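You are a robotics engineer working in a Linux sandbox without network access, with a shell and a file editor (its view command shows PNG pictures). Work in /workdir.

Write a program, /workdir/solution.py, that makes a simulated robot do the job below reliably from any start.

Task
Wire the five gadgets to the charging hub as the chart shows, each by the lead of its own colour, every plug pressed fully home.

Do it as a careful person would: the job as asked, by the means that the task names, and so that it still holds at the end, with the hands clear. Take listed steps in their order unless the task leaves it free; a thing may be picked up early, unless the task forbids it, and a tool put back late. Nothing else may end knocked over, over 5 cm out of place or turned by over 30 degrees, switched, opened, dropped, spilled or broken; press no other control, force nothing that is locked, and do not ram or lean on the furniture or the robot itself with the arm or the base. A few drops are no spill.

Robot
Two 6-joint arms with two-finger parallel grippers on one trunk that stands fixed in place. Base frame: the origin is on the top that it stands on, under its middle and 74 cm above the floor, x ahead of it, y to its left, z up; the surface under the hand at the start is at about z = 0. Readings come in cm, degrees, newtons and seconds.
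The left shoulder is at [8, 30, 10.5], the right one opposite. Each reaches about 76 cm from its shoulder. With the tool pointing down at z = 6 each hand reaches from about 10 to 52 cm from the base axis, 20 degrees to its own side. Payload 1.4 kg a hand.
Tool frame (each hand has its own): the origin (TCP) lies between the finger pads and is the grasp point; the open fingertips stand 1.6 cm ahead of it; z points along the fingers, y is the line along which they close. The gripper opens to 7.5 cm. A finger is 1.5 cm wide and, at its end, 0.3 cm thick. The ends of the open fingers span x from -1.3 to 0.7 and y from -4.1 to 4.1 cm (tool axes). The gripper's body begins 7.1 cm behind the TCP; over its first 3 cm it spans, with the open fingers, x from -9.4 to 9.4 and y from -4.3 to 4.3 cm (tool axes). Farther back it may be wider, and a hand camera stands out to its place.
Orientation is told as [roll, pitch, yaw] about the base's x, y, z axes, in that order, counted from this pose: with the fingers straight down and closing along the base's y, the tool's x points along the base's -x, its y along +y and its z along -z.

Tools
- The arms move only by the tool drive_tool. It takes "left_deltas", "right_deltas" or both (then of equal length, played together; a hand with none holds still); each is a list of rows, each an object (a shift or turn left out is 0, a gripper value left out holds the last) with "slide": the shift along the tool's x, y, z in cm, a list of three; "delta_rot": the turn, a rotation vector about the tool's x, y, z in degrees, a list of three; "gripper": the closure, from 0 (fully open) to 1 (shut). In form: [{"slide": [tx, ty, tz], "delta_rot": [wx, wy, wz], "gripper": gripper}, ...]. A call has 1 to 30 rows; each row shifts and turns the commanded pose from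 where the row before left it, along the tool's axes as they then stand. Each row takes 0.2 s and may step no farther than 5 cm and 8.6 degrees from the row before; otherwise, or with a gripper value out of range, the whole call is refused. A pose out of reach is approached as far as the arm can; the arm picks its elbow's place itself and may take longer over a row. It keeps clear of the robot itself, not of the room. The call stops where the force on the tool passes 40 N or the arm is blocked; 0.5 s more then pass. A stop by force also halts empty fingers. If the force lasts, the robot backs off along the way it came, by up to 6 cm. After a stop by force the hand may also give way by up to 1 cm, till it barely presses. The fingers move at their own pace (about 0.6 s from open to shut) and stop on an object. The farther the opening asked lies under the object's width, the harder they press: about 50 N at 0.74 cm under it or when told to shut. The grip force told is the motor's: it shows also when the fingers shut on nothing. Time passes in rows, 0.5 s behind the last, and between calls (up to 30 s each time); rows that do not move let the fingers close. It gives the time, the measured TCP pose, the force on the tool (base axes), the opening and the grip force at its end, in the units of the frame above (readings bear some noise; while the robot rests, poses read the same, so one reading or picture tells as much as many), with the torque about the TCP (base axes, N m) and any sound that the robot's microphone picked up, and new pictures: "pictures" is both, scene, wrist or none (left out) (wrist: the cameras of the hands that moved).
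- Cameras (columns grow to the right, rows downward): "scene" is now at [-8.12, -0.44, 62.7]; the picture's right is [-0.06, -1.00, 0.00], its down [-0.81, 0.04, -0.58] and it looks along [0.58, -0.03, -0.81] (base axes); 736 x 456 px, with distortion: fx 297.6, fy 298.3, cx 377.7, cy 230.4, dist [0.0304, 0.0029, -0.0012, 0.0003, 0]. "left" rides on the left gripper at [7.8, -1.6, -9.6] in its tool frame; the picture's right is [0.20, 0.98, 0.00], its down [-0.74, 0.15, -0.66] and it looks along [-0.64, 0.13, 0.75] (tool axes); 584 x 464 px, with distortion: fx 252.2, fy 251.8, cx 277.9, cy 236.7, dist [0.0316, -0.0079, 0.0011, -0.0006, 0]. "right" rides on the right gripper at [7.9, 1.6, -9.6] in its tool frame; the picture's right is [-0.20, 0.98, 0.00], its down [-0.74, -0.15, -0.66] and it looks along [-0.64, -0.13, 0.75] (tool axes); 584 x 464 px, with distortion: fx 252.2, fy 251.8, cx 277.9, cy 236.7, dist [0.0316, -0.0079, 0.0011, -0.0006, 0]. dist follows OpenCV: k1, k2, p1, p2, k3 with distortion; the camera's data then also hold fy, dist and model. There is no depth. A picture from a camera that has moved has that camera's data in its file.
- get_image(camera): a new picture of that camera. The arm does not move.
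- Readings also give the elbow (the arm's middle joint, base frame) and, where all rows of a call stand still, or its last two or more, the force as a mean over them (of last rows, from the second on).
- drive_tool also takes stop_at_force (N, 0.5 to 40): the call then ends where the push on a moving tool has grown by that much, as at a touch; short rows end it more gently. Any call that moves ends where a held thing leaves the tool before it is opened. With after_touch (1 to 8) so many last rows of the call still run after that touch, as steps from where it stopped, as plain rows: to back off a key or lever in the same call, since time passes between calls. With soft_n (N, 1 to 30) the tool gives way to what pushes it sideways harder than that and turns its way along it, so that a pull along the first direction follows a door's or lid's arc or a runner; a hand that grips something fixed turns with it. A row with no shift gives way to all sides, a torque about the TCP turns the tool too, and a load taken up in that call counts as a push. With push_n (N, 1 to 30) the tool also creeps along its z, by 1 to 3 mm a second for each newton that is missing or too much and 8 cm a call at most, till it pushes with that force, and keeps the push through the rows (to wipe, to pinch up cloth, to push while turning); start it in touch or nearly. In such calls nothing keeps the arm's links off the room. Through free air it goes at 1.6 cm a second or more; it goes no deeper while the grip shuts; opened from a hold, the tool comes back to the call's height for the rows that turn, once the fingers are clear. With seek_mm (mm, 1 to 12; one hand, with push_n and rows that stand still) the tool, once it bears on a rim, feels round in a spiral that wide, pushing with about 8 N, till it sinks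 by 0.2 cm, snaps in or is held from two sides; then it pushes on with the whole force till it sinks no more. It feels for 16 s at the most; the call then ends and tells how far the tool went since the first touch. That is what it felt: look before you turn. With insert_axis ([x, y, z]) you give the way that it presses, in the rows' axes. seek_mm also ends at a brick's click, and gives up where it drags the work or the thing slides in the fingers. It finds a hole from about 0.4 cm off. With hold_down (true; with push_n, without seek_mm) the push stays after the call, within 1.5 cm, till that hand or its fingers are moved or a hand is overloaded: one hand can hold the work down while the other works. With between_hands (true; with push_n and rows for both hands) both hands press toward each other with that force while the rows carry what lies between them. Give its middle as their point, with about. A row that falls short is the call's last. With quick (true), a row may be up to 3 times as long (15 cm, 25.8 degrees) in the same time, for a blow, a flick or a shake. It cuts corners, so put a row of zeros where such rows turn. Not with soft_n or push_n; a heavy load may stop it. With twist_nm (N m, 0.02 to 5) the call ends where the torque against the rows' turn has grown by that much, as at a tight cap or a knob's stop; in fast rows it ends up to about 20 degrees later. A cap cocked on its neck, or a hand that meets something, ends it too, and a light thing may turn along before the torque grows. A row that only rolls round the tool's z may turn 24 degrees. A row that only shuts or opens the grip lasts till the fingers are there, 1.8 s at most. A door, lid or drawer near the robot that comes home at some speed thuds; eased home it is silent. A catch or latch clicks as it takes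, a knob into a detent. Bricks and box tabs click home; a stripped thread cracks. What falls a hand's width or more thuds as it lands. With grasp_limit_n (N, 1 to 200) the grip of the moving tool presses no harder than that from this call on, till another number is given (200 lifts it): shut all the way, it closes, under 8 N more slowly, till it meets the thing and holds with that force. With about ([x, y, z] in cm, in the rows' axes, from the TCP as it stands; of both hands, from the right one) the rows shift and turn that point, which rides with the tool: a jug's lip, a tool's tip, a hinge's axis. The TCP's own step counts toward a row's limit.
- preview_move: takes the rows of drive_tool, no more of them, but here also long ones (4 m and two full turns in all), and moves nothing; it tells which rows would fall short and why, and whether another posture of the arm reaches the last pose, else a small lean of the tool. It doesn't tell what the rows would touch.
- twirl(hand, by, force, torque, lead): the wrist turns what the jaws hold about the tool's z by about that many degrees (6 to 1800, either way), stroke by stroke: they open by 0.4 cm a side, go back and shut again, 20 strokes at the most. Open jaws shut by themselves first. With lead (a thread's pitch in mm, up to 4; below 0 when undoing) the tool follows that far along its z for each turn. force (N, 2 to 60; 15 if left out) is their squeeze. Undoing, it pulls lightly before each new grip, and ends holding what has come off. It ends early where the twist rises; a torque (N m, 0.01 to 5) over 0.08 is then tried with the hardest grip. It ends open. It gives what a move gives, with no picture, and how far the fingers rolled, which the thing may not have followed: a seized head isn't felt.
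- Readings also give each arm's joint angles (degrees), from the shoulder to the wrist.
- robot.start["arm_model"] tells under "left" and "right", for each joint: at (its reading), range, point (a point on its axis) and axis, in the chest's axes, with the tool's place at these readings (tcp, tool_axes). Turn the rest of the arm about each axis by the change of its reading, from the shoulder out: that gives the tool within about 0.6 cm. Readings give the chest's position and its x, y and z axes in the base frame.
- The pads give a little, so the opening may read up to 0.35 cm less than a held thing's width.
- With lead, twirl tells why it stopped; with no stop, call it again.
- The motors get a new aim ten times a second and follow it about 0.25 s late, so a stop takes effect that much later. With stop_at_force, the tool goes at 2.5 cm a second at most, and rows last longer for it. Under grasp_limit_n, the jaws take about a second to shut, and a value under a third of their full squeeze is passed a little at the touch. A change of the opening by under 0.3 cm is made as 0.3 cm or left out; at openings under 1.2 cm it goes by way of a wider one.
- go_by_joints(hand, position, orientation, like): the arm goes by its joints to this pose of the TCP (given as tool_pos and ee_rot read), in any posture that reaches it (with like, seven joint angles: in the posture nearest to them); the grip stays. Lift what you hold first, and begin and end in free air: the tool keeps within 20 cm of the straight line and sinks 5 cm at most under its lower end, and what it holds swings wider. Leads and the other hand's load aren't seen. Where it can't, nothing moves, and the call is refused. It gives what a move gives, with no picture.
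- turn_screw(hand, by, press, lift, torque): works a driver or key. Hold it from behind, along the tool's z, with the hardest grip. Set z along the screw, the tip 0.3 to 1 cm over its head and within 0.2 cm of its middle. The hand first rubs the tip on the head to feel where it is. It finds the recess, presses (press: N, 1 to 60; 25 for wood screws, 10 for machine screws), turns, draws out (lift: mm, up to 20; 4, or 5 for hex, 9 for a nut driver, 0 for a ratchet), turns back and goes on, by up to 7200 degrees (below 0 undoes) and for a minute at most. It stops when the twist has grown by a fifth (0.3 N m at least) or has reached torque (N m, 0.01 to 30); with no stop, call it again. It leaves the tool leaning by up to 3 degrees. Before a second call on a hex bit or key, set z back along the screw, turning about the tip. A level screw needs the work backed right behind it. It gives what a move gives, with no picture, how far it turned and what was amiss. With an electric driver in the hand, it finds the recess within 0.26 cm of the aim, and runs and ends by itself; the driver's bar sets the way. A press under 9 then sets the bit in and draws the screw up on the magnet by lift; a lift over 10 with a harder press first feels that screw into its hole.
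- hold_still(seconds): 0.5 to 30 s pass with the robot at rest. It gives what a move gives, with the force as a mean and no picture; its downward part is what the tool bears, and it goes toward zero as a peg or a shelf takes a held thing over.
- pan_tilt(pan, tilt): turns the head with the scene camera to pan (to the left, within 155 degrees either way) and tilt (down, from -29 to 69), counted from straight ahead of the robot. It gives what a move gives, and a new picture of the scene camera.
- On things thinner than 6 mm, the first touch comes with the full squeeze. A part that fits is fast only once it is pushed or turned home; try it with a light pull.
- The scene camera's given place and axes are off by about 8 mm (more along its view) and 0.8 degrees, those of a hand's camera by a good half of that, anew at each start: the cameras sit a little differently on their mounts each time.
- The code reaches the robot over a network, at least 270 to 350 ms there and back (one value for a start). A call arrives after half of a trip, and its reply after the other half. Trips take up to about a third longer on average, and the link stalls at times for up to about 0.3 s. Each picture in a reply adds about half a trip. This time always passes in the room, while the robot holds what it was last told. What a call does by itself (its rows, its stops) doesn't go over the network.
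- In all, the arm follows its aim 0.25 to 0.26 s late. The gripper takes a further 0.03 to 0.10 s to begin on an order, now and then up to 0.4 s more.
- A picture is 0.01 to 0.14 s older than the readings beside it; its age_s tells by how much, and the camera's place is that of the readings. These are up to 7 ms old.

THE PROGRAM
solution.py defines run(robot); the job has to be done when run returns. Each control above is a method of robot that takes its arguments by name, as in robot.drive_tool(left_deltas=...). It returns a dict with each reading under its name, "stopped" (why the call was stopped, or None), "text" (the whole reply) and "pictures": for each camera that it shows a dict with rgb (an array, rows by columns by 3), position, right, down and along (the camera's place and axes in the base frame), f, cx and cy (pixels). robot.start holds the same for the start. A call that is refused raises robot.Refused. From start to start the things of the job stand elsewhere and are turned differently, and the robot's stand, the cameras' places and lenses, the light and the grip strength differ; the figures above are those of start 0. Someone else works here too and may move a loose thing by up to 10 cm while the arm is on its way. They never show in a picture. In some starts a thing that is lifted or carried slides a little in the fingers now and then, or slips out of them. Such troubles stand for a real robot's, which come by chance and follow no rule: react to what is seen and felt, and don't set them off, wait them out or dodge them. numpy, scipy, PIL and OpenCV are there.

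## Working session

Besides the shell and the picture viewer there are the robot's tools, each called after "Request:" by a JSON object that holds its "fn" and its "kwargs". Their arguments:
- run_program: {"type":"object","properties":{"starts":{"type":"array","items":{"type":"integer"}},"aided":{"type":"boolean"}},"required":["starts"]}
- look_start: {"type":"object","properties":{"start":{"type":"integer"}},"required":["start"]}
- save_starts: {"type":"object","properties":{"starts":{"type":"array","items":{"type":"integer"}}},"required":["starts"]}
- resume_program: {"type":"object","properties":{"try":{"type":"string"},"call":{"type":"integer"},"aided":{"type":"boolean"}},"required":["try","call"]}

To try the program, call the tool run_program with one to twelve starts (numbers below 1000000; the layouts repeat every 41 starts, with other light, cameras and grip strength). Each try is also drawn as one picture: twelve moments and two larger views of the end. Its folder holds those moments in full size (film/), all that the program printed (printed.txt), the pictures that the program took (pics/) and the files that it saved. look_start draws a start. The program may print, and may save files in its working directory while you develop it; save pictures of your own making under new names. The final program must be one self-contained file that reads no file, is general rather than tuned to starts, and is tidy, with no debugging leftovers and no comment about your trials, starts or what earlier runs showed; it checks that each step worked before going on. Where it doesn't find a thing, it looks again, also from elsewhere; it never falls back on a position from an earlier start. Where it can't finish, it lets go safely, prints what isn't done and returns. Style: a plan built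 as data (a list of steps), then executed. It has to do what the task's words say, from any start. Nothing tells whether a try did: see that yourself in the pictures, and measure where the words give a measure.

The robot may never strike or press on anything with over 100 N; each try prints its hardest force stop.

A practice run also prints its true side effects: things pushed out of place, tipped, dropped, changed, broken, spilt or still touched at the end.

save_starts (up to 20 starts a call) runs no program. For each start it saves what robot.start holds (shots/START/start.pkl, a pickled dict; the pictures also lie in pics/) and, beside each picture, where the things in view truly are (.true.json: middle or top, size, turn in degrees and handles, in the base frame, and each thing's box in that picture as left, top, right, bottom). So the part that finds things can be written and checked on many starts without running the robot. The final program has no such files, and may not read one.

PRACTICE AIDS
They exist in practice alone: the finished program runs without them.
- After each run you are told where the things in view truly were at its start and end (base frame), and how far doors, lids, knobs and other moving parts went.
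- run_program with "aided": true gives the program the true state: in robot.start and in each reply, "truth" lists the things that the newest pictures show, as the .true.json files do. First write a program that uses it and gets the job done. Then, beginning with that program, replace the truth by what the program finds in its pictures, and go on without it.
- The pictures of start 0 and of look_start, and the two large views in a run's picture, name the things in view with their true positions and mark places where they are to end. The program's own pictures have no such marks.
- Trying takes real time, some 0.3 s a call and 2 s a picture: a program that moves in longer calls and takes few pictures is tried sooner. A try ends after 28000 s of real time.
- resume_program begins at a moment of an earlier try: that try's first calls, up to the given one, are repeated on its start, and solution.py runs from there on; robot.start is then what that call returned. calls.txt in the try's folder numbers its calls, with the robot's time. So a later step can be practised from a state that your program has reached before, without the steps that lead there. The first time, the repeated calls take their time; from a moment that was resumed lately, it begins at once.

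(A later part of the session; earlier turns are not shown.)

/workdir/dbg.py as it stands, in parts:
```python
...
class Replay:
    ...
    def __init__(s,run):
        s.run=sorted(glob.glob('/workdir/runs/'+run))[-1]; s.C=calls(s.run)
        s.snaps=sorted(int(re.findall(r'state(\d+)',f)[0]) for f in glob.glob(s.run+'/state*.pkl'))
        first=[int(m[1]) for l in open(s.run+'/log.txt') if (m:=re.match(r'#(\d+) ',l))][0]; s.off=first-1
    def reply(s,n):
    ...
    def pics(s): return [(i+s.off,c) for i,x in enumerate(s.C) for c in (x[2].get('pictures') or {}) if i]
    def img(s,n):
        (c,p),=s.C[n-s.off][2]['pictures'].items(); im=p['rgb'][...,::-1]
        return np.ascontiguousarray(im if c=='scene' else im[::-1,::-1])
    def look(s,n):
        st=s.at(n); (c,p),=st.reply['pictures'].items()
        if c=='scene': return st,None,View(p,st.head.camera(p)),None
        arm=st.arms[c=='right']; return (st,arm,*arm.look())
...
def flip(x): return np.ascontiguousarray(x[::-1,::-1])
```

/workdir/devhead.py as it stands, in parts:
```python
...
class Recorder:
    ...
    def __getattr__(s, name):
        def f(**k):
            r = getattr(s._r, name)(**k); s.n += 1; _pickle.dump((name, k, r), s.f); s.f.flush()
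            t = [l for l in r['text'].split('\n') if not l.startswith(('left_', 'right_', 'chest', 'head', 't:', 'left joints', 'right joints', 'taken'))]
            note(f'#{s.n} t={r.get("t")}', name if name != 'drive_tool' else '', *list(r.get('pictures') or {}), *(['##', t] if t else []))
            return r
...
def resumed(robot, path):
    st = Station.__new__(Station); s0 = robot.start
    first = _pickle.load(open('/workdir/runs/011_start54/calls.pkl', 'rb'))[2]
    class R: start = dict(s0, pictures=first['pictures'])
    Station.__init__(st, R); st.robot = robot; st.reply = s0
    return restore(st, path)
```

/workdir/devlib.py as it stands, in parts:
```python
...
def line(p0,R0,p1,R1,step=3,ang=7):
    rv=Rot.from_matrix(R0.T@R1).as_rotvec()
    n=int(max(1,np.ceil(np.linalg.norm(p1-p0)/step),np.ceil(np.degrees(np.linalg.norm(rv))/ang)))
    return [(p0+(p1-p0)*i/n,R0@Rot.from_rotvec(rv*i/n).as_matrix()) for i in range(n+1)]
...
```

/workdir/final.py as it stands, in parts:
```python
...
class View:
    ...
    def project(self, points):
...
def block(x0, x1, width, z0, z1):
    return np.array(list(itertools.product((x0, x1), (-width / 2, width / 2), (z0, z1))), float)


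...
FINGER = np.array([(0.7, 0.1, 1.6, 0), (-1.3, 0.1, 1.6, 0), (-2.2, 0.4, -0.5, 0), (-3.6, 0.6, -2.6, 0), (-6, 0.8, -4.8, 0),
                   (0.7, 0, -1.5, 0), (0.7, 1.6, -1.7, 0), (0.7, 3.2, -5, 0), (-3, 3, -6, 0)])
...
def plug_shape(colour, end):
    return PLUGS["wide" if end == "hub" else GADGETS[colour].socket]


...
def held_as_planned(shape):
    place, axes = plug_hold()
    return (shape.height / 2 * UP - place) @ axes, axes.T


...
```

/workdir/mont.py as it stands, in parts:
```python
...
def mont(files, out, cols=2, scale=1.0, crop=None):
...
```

```bash
cd /workdir && sed -i "s/'right joints', 'taken'))\]/'right joints', 'taken')) and 'stops so far' not in l]/" devhead.py && cat > lg.py <<'EOF'
import sys,re,glob
"lg.py run [from to]: without numbers only the events; with numbers every line of these calls"
r=sorted(glob.glob('/workdir/runs/'+sys.argv[1]))[-1]; n=0; t=''
ev=len(sys.argv)<3 or sys.argv[-1]=='e'
lo,hi=(int(sys.argv[2]),int(sys.argv[3])) if len(sys.argv)>3 else (0,1e9)
for l in open(r+'/log.txt'):
    l=re.sub(r"(, )?'[^']*stops so far[^']*'",'',l).replace('## []','')
    m=re.match(r'#(\d+) t=(\S+)',l)
    if m: n=int(m[1]); t=m[2] if m[2]!='None' else t
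    if not lo<=n<=hi: continue
    if not ev:
        if not (m and len(l.split())==2): print(n,re.sub(r'array|np.float64| +(?= )','',l.rstrip())[:200])
    elif not (m and '##' not in l) and not re.match(r'[lr] \d|  |SNAP |down|slots',l): print(n,re.sub(r'array|np.float64| +(?= )','',l.rstrip())[:170])
EOF
python3 lg.py 014_start0 100 135
```

```text
100 #100 t=245.9 pan_tilt scene
100  gadget red [48.38 32.48 -0.26] 0.57 [ 0.15 -0.23 -4. ]
100  gadget blue [47.12 20.58 -0.15] 0.74 [ 0.51 0.12 -0.54]
100  gadget white [ 48.02 -12.26 -0.99] 0.68 [ 0.66 -0.37 1.63]
100  gadget yellow [ 47.33 -22.56 0.03] 0.64 [ 0.15 -0.11 4.39]
100  gadget green [ 46.99 -35.72 -0.43] 0.69 [0.16 0.04 3.72]
100  plugs green [([36.6, -5.6, 39.2], 0.93, 1.77), ([41.8, -11.6, 83.9], 0.52, 1.43)]
100 TAKE green hub [36.61 -5.57 39.19] right
101 r 21 [ 32.55 -29.83 32.59] [ 0. 0.3 0.7 0.6 0. -0.3] [ 0.8 -0.2 0.1] 3.32
102 #102 t=256.3 right
102 r 9 [34.91 -7.32 8.41] [ 0.8 0.6 0.9 -0.8 0.6 0.1] [ 0.2 -0.5 1. ] 3.32
102 close look [36.61 -5.57 39.19] [([0.0, 0.37, -1.83], 1.0, 1.84)]
103 r 3 [34.36 -6.67 3.24] [ 0.3 0.8 0.6 -0.8 0.6 0.5] [ 0.2 -0.5 0.8] 3.32
104 r 1 [34.45 -6.85 3.05] [-0.1 0.6 -0.7 -0.4 0.7 0.6] [-0.9 -1.1 0. ] 3.32
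105 r 1 [34.68 -6.67 3.37] [ 0.1 -0.6 -0.4 -0.3 0.5 0.5] [ 0.5 -1.1 -1.3] 3.32
106 r 5 [34.45 -6.67 1.72] [ 0. 1.2 0.8 -1.5 -0.2 -0.1] [-4. -3.7 9.4] 3.3
106 down [-0.13 0.08 0.06] [-4. -3.7 9.4]
107 r 1 [34.43 -6.49 1.74] [ 0. 1.2 0.6 -0.9 0.3 -0.1] [-0.9 -0.1 2.3] 1.7
107 width 1.7 1.8
108 #108 t=267.2 right
108 r 13 [34.71 1. 4.86] [ 0.4 0.8 -0.9 0.8 0.8 0.8] [-1.2 -2. -0.7] 1.7
108 held [ 0.06 0.04 -0.27 5.43] 0.47 0.71
108 face [ 0. 0.28 -0.02] 0.55
109 r 2 [37.58 1.27 3.89] [-0.3 0.6 0.5 -0.7 0.6 -0.4] [0.6 0.6 0.5] 1.7
110 r 3 [38.75 1.39 4.1 ] [-0.3 0.5 -0.3 -0.8 -0.3 -0.3] [-3.3 -2.4 0.2] 1.7
111 r 2 [39.22 1.18 3.95] [-0.3 0.7 -0.7 -0.6 -0.2 -0.1] [-1.6 -1.1 -0.5] 1.7
111  tip [-1.35 0.01 0. ] 0.3 [-1.6 -1.1 -0.5]
112 r 4 [40.12 1.06 3.9 ] [-0.3 0.7 -1. 0.3 -0.4 -0. ] [-1.8 -2.2 -0.4] 1.7
112  tip [-0.45 -0.11 -0.05] -0.4 [-1.8 -2.2 -0.4]
113 r 4 [40.19 1.14 4.01] [-0.9 0.5 -1.2 -2.6 1.8 0.5] [-4.2 0.2 0.7] 1.7
113  tip [-0.37 -0.05 0.07] 3.2 [-4.2 0.2 0.7]
114 r 5 [40.28 1.06 3.96] [-1.7 -0.4 -1.1 -6.2 4. -0.1] [-8.2 0.1 -1.1] 1.7
114  tip [-0.29 -0.13 0.02] 7.4 [-8.2 0.1 -1.1]
115 r 4 [40.38 1.04 4.03] [-2.1 -1.2 -0.9 -8.8 6.2 0.4] [-10.9 0.1 -1.2] 1.7
115  tip [-0.18 -0.17 0.09] 10.8 [-10.9 0.1 -1.2]
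116 r 4 [40.42 1.03 4.09] [ -3. -1.2 -1.6 -11.7 8.4 -0.2] [-12.6 2.2 -0.8] 1.7
116  tip [-0.14 -0.17 0.17] 14.7 [-12.6 2.2 -0.8]
117 r 5 [40.49 0.95 4.1 ] [ -3.7 -1.5 -2. -14.9 10.7 0.2] [-16.6 1.5 -0.4] 1.7
117  tip [-0.07 -0.26 0.18] 18.6 [-16.6 1.5 -0.4]
118 r 5 [40.57 0.89 4.09] [ -4.5 -1.7 -2.6 -17.8 12.9 0.1] [-20.8 1.3 -0.5] 1.7
118  tip [ 0.02 -0.33 0.18] 22.4 [-20.8 1.3 -0.5]
119 r 4 [40.62 0.84 4.13] [ -5.3 -1.9 -3.2 -20.8 15.1 0.2] [-23.7 -0.8 -0.8] 1.7
119  tip [ 0.07 -0.38 0.23] 26.4 [-23.7 -0.8 -0.8]
120 #120 t=None get_image right
121 r 24 [40.11 1.19 3.94] [-0. -0.6 -0. -0.3 0.8 0.3] [ 0.5 1.3 -0.5] 1.7
122 r 4 [37.69 1.13 3.74] [ 0.3 -1. 0.9 0.2 0.5 0.4] [ 1.6 1.3 -0.3] 1.7
123 #123 t=295.4 right
123 r 3 [34.42 0.82 5.02] [ 0.2 -0.6 0.5 0.2 0.4 0. ] [ 0.4 -0.1 -0.5] 1.7
123 held [ 0.13 -0.03 -0.05 1.56] 0.55 0.71
123 face [0. 0.14 0.02] 0.55
124 r 3 [37.48 1.08 4.12] [-0.4 0.6 -0.5 -0.9 -0.3 -0.4] [-2. -1.5 -0.4] 1.7
125 r 2 [38.52 1.06 4.15] [-0.4 0.6 -0.6 -0.7 -0.4 -0.3] [-1.4 -1.8 0.3] 1.7
126 r 2 [39.1 1.01 4.08] [-0.4 0.6 -0.7 -0.7 -0.5 -0.2] [-1. -1.3 0.7] 1.7
127 r 1 [39.1 1.08 4.18] [-0.1 0.1 -0.7 0.3 -0.5 0.1] [ 0. -0.9 -1. ] 1.7
128 r 2 [39.07 1.03 3.98] [-0.1 0.4 -0.1 -0.4 -0.1 -0.3] [-0.5 -3.2 1. ] 1.7
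128  tip [-1.34 -0.05 -0.16] 0.1 [-0.5 -3.2 1. ]
129 r 7 [40.03 1.1 4.17] [-0.3 0.6 -0.9 -0.4 -0.5 -0.6] [-1.4 -0.6 -0.2] 1.7
129  tip [-0.37 0.03 0.06] -0.1 [-1.4 -0.6 -0.2]
130 r 4 [40.22 1.11 4.32] [-1.2 0.5 -1.1 -2.8 1.7 -0.5] [-5.7 -2.1 -0.8] 1.7
130  tip [-0.19 0.03 0.21] 3.4 [-5.7 -2.1 -0.8]
131 r 4 [40.25 1.08 4.35] [-1.8 0.4 -0.6 -6.3 3.8 -0.2] [-9.1 -0.3 1.7] 1.7
131  tip [-0.14 0.01 0.24] 7.4 [-9.1 -0.3 1.7]
132 r 4 [40.31 1.03 4.36] [-2.4 0.2 -1.1 -8.7 5.8 0.2] [-11.4 1.6 2.7] 1.7
132  tip [-0.08 -0.05 0.27] 10.7 [-11.4 1.6 2.7]
133 r 5 [40.41 1. 4.35] [ -3.1 -0.7 -1.5 -11.7 7.9 -0. ] [-15.3 0.6 -0.8] 1.7
133  tip [ 0.01 -0.1 0.26] 14.7 [-15.3 0.6 -0.8]
134 r 5 [40.49 0.94 4.45] [ -3.9 -1.3 -2.2 -14.5 10.1 -0.5] [-18. 3.1 -0.7] 1.7
134  tip [ 0.1 -0.16 0.38] 18.5 [-18. 3.1 -0.7]
135 r 4 [40.5 0.91 4.39] [ -4.7 -1. -2.7 -17.6 12.2 -0.4] [-23.4 0.5 0.9] 1.7
135  tip [ 0.11 -0.2 0.31] 22.5 [-23.4 0.5 0.9]
```

```bash
cd /workdir && python3 lg.py 014_start0 257 880 e | cut -c1-130 | head -230
```

```text
257 #257 t=568.5 ## ['heard: snap']
257 SNAPPED 20
262 STEP plug the white lead into port 5
266 TAKE white hub [21.07 1.13 96.94] right
268 close look [21.07 1.13 96.94] [([-0.47, 0.8, 0.94], 1.0, 2.04), ([4.32, 0.61, -13.19], 1.0, 1.84)]
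273 width 1.7 1.8
274 held [-0.07 -0.02 -0.65 8.82] 0.48 0.67
274 face [-0. -0.1 -0. ] 0.56
291 held [-0.12 0. 0.01 1.82] 0.73 0.74
291 face [0. 0.28 0.01] 0.64
306 held [-0.04 -0. -0.02 0.43] 0.74 0.72
306 face [ 0. 0.17 -0.02] 0.63
323 held [-0.01 -0. 0.04 -0.14] 0.7 0.7
323 face [ 0. 0.24 -0.06] 0.63
340 held [-0.04 -0. -0.04 0.22] 0.74 0.71
340 face [ 0. 0.19 -0.01] 0.64
356 TROUBLE the white plug does not go into the hub
359 STEP plug the white lead into the wifi router
363 TAKE white gadget [ 27.49 5.08 114.51] right
365 close look [ 27.49 5.08 114.51] [([-0.5, 0.45, 4.54], 1.0, 1.58)]
370 width 1.3 1.4
372 held [ 0.04 0.06 -0.12 0.79] 0.31 0.49
372 TROUBLE the white plug sits askew in the fingers
375 STEP plug the red lead into the pocket radio
379 TAKE red gadget [24.08 41.04 80.33] left
381 close look [24.08 41.04 80.33] [([-4.62, 0.64, -0.23], 1.0, 1.82), ([-0.16, 0.37, 2.95], 0.93, 1.08)]
384 width 1.09 1.2
385 held [ 0.05 0.31 -0.58 5.28] 0.49 0.77
385 face [-0. -0.04 -0.08] 0.52
398 #398 t=864.9 ## [, 'stopped in row 5 (left hand): the arm was blocked; the commanded pose is now the measured one']
398 TROUBLE the left arm stopped: stopped in row 5 (left hand): the arm was blocked; the commanded pose is now the measured one
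401 STEP plug the red lead into port 3
405 TAKE red hub [19.37 41.3 92.14] left
407 close look [19.37 41.3 92.14] [([-0.05, 0.68, -3.79], 1.0, 1.65)]
411 width 1.7 1.8
412 held [-0.02 0.25 -0.58 9.25] 0.45 0.79
412 face [-0. -0.07 -0.01] 0.43
427 held [ 0.07 0.02 -0.07 3.72] 0.66 0.84
427 face [ 0. 0.02 -0.03] 0.49
444 held [ 0.03 0. -0.01 0.13] 0.77 0.82
444 face [0. 0.01 0.01] 0.5
461 held [-0. -0. 0. -0.] 0.77 0.79
461 face [0. 0.04 0.06] 0.52
478 held [ 0.01 0. -0.01 0.35] 0.78 0.81
478 face [0. 0.01 0.02] 0.52
494 TROUBLE the red plug does not go into the hub
497 STEP plug the yellow lead into the emergency lantern
501 RELAY yellow gadget [ 16.86 -11.28 89.34] [ 33. -14.28 0. ] right [ 0. 0. -1.]
502 #502 t=1072.7 ## ["right hand out of reach, approached as far as the arm can: row 10 (row 10: the arm can't take that pose fro
502 TROUBLE the right arm stopped: it fell short
502 STEP plug the yellow lead into port 2
503 RELAY yellow hub [ 13.07 -11.33 88.01] [21. -5.33 0. ] right [ 0. 0. -1.]
505 close look [ 13.07 -11.33 88.01] [([0.01, 0.46, 3.2], 1.0, 1.97), ([3.51, 0.38, 11.53], 0.55, 1.52)]
510 width 1.74 1.8
519 TAKE yellow hub [20.93 -4.57 36.9 ] right
521 close look [20.93 -4.57 36.9 ] [([0.43, 0.38, -1.31], 1.0, 1.91)]
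525 width 1.72 1.8
526 held [-0.06 0.04 -0.64 9.84] 0.53 0.94
526 face [-0. -0.02 0.11] 0.54
543 held [-0.04 -0.03 -0.11 3.8 ] 0.67 0.94
543 face [0. 0.16 0.11] 0.52
560 held [ 0.05 -0.02 -0.02 0.66] 0.71 0.95
560 face [0. 0.18 0.09] 0.52
577 held [ 0.03 -0.01 -0.04 0.26] 0.75 0.98
577 face [0. 0.15 0.08] 0.52
594 held [-0.05 -0. -0. 0.7 ] 0.79 0.94
594 face [0. 0.14 0.05] 0.53
610 TROUBLE the yellow plug does not go into the hub
613 STEP plug the green lead into port 4
617 TAKE green hub [37.17 -0.67 63.46] right
619 close look [37.17 -0.67 63.46] [([-0.08, 0.51, -5.12], 1.0, 1.86)]
623 width 1.7 1.8
624 held [-0.15 0.03 -0.79 2.22] 0.87 0.44
624 face [ 0. 0.22 -0.05] 0.45
641 held [-0.12 -0.01 -0.23 4.55] 0.6 0.74
641 face [0. 0.14 0.05] 0.54
658 held [-0.09 0.02 -0.02 2.03] 0.71 0.73
658 face [0. 0.2 0.05] 0.56
675 held [-0.13 0.03 -0.04 1.89] 0.7 0.75
675 face [0. 0.24 0.01] 0.58
692 held [-0. -0.03 -0.08 1.45] 0.69 0.75
692 face [ 0. 0.18 -0.01] 0.56
708 TROUBLE the green plug does not go into the hub
711 STEP plug the green lead into the mosquito trap
715 TROUBLE the green plug for the gadget is nowhere to be seen
715 STEP plug the blue lead into the battery pack
716 RELAY blue gadget [38.52 17.81 67.9 ] [36. 20.81 15. ] right [ 0.67 0. -0.74]
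718 close look [38.52 17.81 67.9 ] [([-0.16, 0.64, 3.79], 1.0, 1.54), ([-3.05, -6.19, -198.27], -0.01, 0.83)]
721 width 1.32 1.4
730 TAKE blue gadget [35.66 21.53 37.96] left
732 close look [35.66 21.53 37.96] [([-0.07, 0.1, -0.65], 1.0, 1.49)]
737 width 1.3 1.4
738 held [-0.03 0.26 0.25 -3.33] 0.8 0.83
738 face [ 0. 0.2 -0.11] 0.53
751 #751 t=1583.6 ## [, 'stopped in row 5 (left hand): the arm was blocked; the commanded pose is now the measured one']
751 TROUBLE the left arm stopped: stopped in row 5 (left hand): the arm was blocked; the commanded pose is now the measured one
754 STEP plug the white lead into port 5
758 TAKE white hub [38.33 -2.71 43.65] right
760 close look [38.33 -2.71 43.65] [([0.72, 1.75, -9.63], 1.0, 2.28), ([-0.78, 1.0, 46.34], 0.61, 2.58)]
760 TROUBLE the white plug is no longer where it was
762 STEP plug the white lead into the wifi router
766 TROUBLE the white plug for the gadget is nowhere to be seen
766 STEP plug the red lead into the pocket radio
767 TAKE red gadget [36.37 30.56 66.14] left
769 close look [36.37 30.56 66.14] [([-0.12, 0.03, 1.51], 1.0, 1.12)]
774 width 1.11 1.2
775 held [ 0.1 0.3 -0.52 -0.67] 0.38 0.76
775 TROUBLE the red plug sits askew in the fingers
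778 STEP plug the red lead into port 3
782 TAKE red hub [ 37.05 5.27 -52.91] left
784 close look [ 37.05 5.27 -52.91] [([0.29, -0.36, 2.43], 0.75, 1.77)]
787 width 1.7 1.8
788 held [-0.28 0.24 -1.11 6.73] 0.63 0.25
788 face [-0. -0.04 0.02] 0.34
788 TROUBLE the hub is no longer where it was
791 STEP plug the yellow lead into the emergency lantern
795 RELAY yellow gadget [ 21.32 -10.95 -55.65] [ 33. -13.95 0. ] left [ 0.67 0. -0.74]
797 close look [ 21.32 -10.95 -55.65] [([0.52, -0.41, 5.27], 1.0, 1.34)]
802 width 1.09 1.2
811 TAKE yellow gadget [ 32.44 -13.94 1.03] right
813 close look [ 32.44 -13.94 1.03] [([0.01, -0.22, -9.01], 1.0, 1.3)]
818 width 1.09 1.2
819 held [ 0.05 -0.01 -0.71 5.73] 0.38 0.84
819 TROUBLE the yellow plug sits askew in the fingers
822 STEP plug the yellow lead into port 2
826 TAKE yellow hub [ 37.28 5.77 -12.07] left
828 close look [ 37.28 5.77 -12.07] [([0.03, 0.03, 1.39], 1.0, 1.91)]
831 width 1.72 1.8
832 held [-0.05 0.24 -0.38 7.94] 0.57 0.95
832 face [0. 0.15 0.07] 0.57
849 held [ 0.01 -0.02 -0.1 3.31] 0.71 0.97
849 face [ 0. 0.05 -0.1 ] 0.56
866 held [ 0. -0.02 -0.01 1.09] 0.76 0.97
866 face [ 0. 0.02 -0.07] 0.55
```

```bash
cd /workdir && cat mont.py && python3 - <<'EOF'
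from dbg import *
R=Replay('014_start0')
print(R.pics())
EOF
```

```text
import sys, cv2, numpy as np
def mont(files, out, cols=2, scale=1.0, crop=None):
    ims=[]
    for f in files:
        im=cv2.imread(f) if isinstance(f,str) else f
        if crop: im=im[crop[1]:crop[3],crop[0]:crop[2]]
        if scale!=1: im=cv2.resize(im,None,fx=scale,fy=scale,interpolation=cv2.INTER_CUBIC if scale>1 else cv2.INTER_AREA)
        ims.append(im)
    h=max(i.shape[0] for i in ims); w=max(i.shape[1] for i in ims)
    rows=(len(ims)+cols-1)//cols
    M=np.zeros((rows*h,cols*w,3),np.uint8)
    for k,i in enumerate(ims):
        M[k//cols*h:k//cols*h+i.shape[0],k%cols*w:k%cols*w+i.shape[1]]=i
    cv2.imwrite(out,M)
[(43, 'scene'), (45, 'left'), (50, 'left'), (59, 'right'), (64, 'right'), (77, 'right'), (85, 'scene'), (86, 'scene'), (88, 'right'), (92, 'right'), (100, 'scene'), (102, 'right'), (108, 'right'), (120, 'right'), (123, 'right'), (137, 'right'), (140, 'right'), (154, 'right'), (157, 'right'), (171, 'right'), (174, 'right'), (186, 'right'), (195, 'scene'), (196, 'scene'), (198, 'left'), (202, 'left'), (221, 'scene'), (223, 'left'), (229, 'left'), (243, 'left'), (246, 'left'), (259, 'left'), (266, 'scene'), (268, 'right'), (274, 'right'), (288, 'right'), (291, 'right'), (303, 'right'), (306, 'right'), (320, 'right'), (323, 'right'), (337, 'right'), (340, 'right'), (354, 'right'), (363, 'scene'), (365, 'right'), (372, 'right'), (379, 'scene'), (381, 'left'), (385, 'left'), (405, 'scene'), (407, 'left'), (412, 'left'), (424, 'left'), (427, 'left'), (441, 'left'), (444, 'left'), (458, 'left'), (461, 'left'), (475, 'left'), (478, 'left'), (492, 'left'), (501, 'scene'), (503, 'scene'), (505, 'right'), (511, 'right'), (519, 'scene'), (521, 'right'), (526, 'right'), (540, 'right'), (543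, 'right'), (557, 'right'), (560, 'right'), (574, 'right'), (577, 'right'), (591, 'right'), (594, 'right'), (608, 'right'), (617, 'scene'), (619, 'right'), (624, 'right'), (638, 'right'), (641, 'right'), (655, 'right'), (658, 'right'), (672, 'right'), (675, 'right'), (689, 'right'), (692, 'right'), (706, 'right'), (715, 'scene'), (716, 'scene'), (718, 'right'), (722, 'right'), (730, 'scene'), (732, 'left'), (738, 'left'), (758, 'scene'), (760, 'right'), (766, 'scene'), (767, 'scene'), (769, 'left'), (775, 'left'), (782, 'scene'), (784, 'left'), (788, 'left'), (795, 'scene'), (797, 'left'), (803, 'left'), (811, 'scene'), (813, 'right'), (819, 'right'), (826, 'scene'), (828, 'left'), (832, 'left'), (846, 'left'), (849, 'left'), (863, 'left'), (866, 'left'), (878, 'left'), (881, 'left'), (895, 'left'), (898, 'left'), (911, 'left'), (920, 'scene')]
```

```bash
cd /workdir && python3 - <<'EOF'
from dbg import *
R=Replay('014_start0')
mont([R.img(n) for n in (108,120,229,243,246,259)],'v/a.png',cols=2,scale=1.5,crop=(80,40,520,400))
EOF
```

```text
(no output)
```

View /workdir/v/a.png

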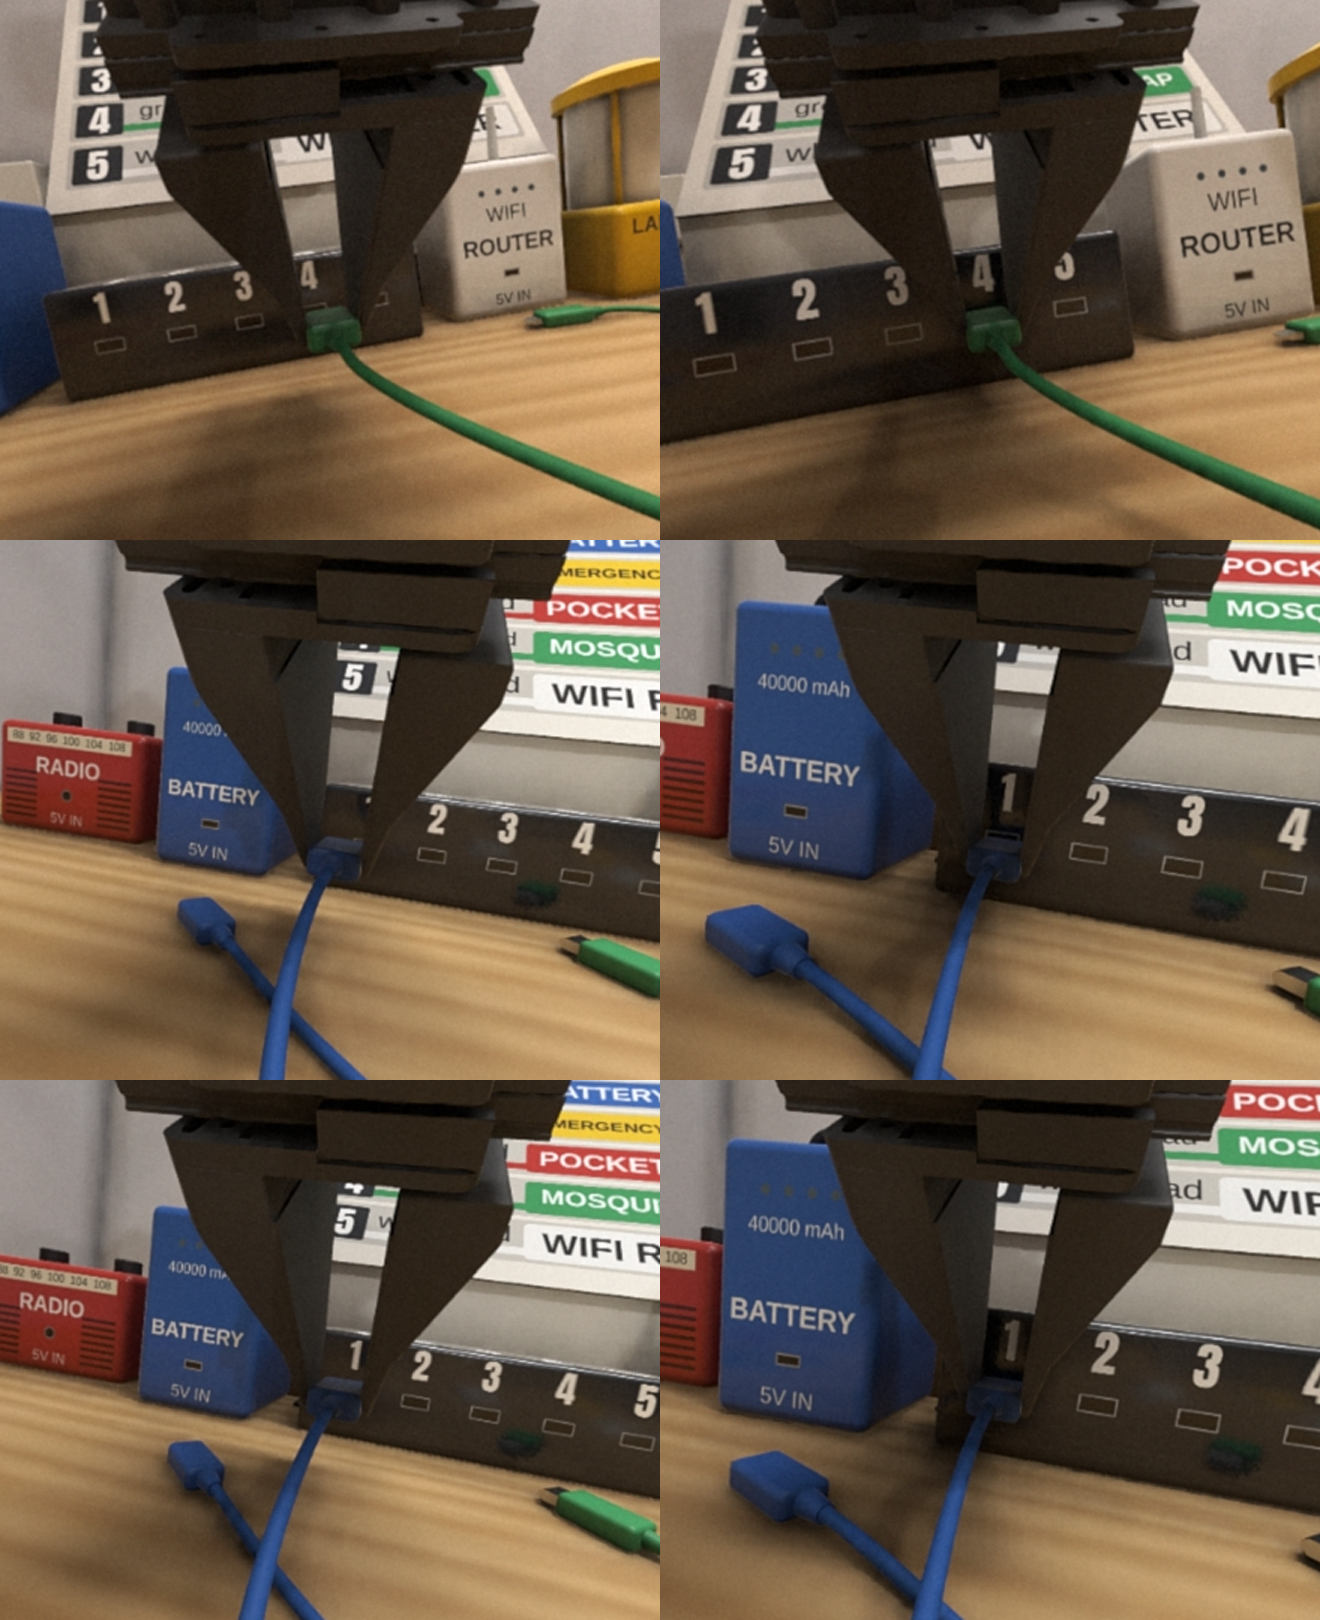

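```bash
cd /workdir && cat > t_held.py <<'EOF'
from dbg import *
import sys
R=Replay('014_start0')
def draw(im,view,solid,col,S,o):
    px=(view.project(solid)-o)*S+ (S-1)/2
    for i,j in itertools.combinations(range(8),2):
        if bin(i^j).count('1')==1: cv2.line(im,tuple(np.round(px[i]*16).astype(int)),tuple(np.round(px[j]*16).astype(int)),col,1,cv2.LINE_AA,4)
ims=[]
for n,colour,end in [(108,'green','hub'),(229,'blue','hub'),(274,'white','hub'),(412,'red','hub'),(526,'yellow','hub'),(385,'red','gadget')]:
    st,arm,view,hidden=R.look(n); shape=plug_shape(colour,end); held=held_as_planned(shape)
    p,a=arm.pose
    place,axes=p+a@held[0],a@held[1]
    c=view.project(place-1.35*axes[:,0]); o=np.round(c-[45,45]).astype(int); S=5
    im=np.ascontiguousarray(view.rgb[o[1]:o[1]+90,o[0]:o[0]+90,::-1]); im=np.clip(255*(im/255.)**0.6,0,255).astype(np.uint8)
    im=cv2.resize(im,None,fx=S,fy=S,interpolation=cv2.INTER_CUBIC); im2=im.copy()
    B=block(-shape.length,0,shape.width,-shape.height/2,shape.height/2)
    draw(im2,view,place+B@axes.T,(0,255,255),S,o)
    for s in (1,-1):
        f=p+((FINGER[:2,:3]+[0,arm.opening/2,0])*[1,s,1])@a.T
        for q in (view.project(f)-o)*S: cv2.circle(im2,tuple(q.astype(int)),3,(255,0,255),-1)
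    ims+=[flip(im),flip(im2)]
mont(ims,'v/a.png',cols=4)
EOF
python3 t_held.py; python3 lg.py 014_start0 229 259 | grep -v '^[0-9]* [lr] '
```

```text
229 #229 t=517.4 left
229 held [0.06 0.24 0.1 0.09] 0.77 0.77
229 face [-0. -0.11 -0.08] 0.6
234  tip [-1.26 0.03 -0.01] 0.4 [ 2.2 -1.3 -0.5]
235  tip [-0.67 0.12 -0.22] -0.2 [-3.2 1. -1.4]
236  tip [-0.63 0.05 -0.13] 4.4 [-2.3 -1.5 1.2]
237  tip [-0.55 0.02 -0.08] 7.8 [-7.1 -0.5 -0.6]
238  tip [-0.5 -0.01 -0.07] 11.1 [-7.3 -0.8 -1.3]
239  tip [-0.41 -0.04 0.02] 15.1 [-13. -1.7 -0.8]
240  tip [-0.39 -0.05 0.01] 18.9 [-16.3 -2.5 -0.4]
241  tip [-0.33 -0.1 0.05] 22.7 [-19.7 -0.9 -1.6]
242  tip [-0.29 -0.1 0.08] 26.7 [-24.2 -1.1 -0.7]
243 #243 t=None get_image left
246 #246 t=549.8 left
246 held [ 0.05 -0.01 0.01 -0.52] 0.82 0.69
246 face [ 0. 0.01 -0.01] 0.65
251  tip [-1.5 0.1 -0.1] -0.5 [ 1.8 -1.3 0.3]
252  tip [-0.62 0.18 -0.11] 0.1 [-2.3 0.6 -0.5]
253  tip [-0.5 0.04 -0.05] 4.1 [-2.7 0. -1.2]
254  tip [-0.38 0.07 -0.02] 7.2 [-3.7 0.3 -5.5]
255  tip [-0.23 0.05 0.01] 10.8 [-6. -0.5 -4.6]
256  tip [-0. 0.03 0.06] 14.4 [-11. 0.2 -5.8]
257 #257 t=568.5 ## ['heard: snap']
257 SNAPPED 20
257  tip [0.57 0.08 0.14] 17.5 [-13.5 1.8 -6.6]
258  tip [ 0.26 0.1 -0.08] 1.6 [-1. 2.1 -4.6]
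259 #259 t=None get_image left
```

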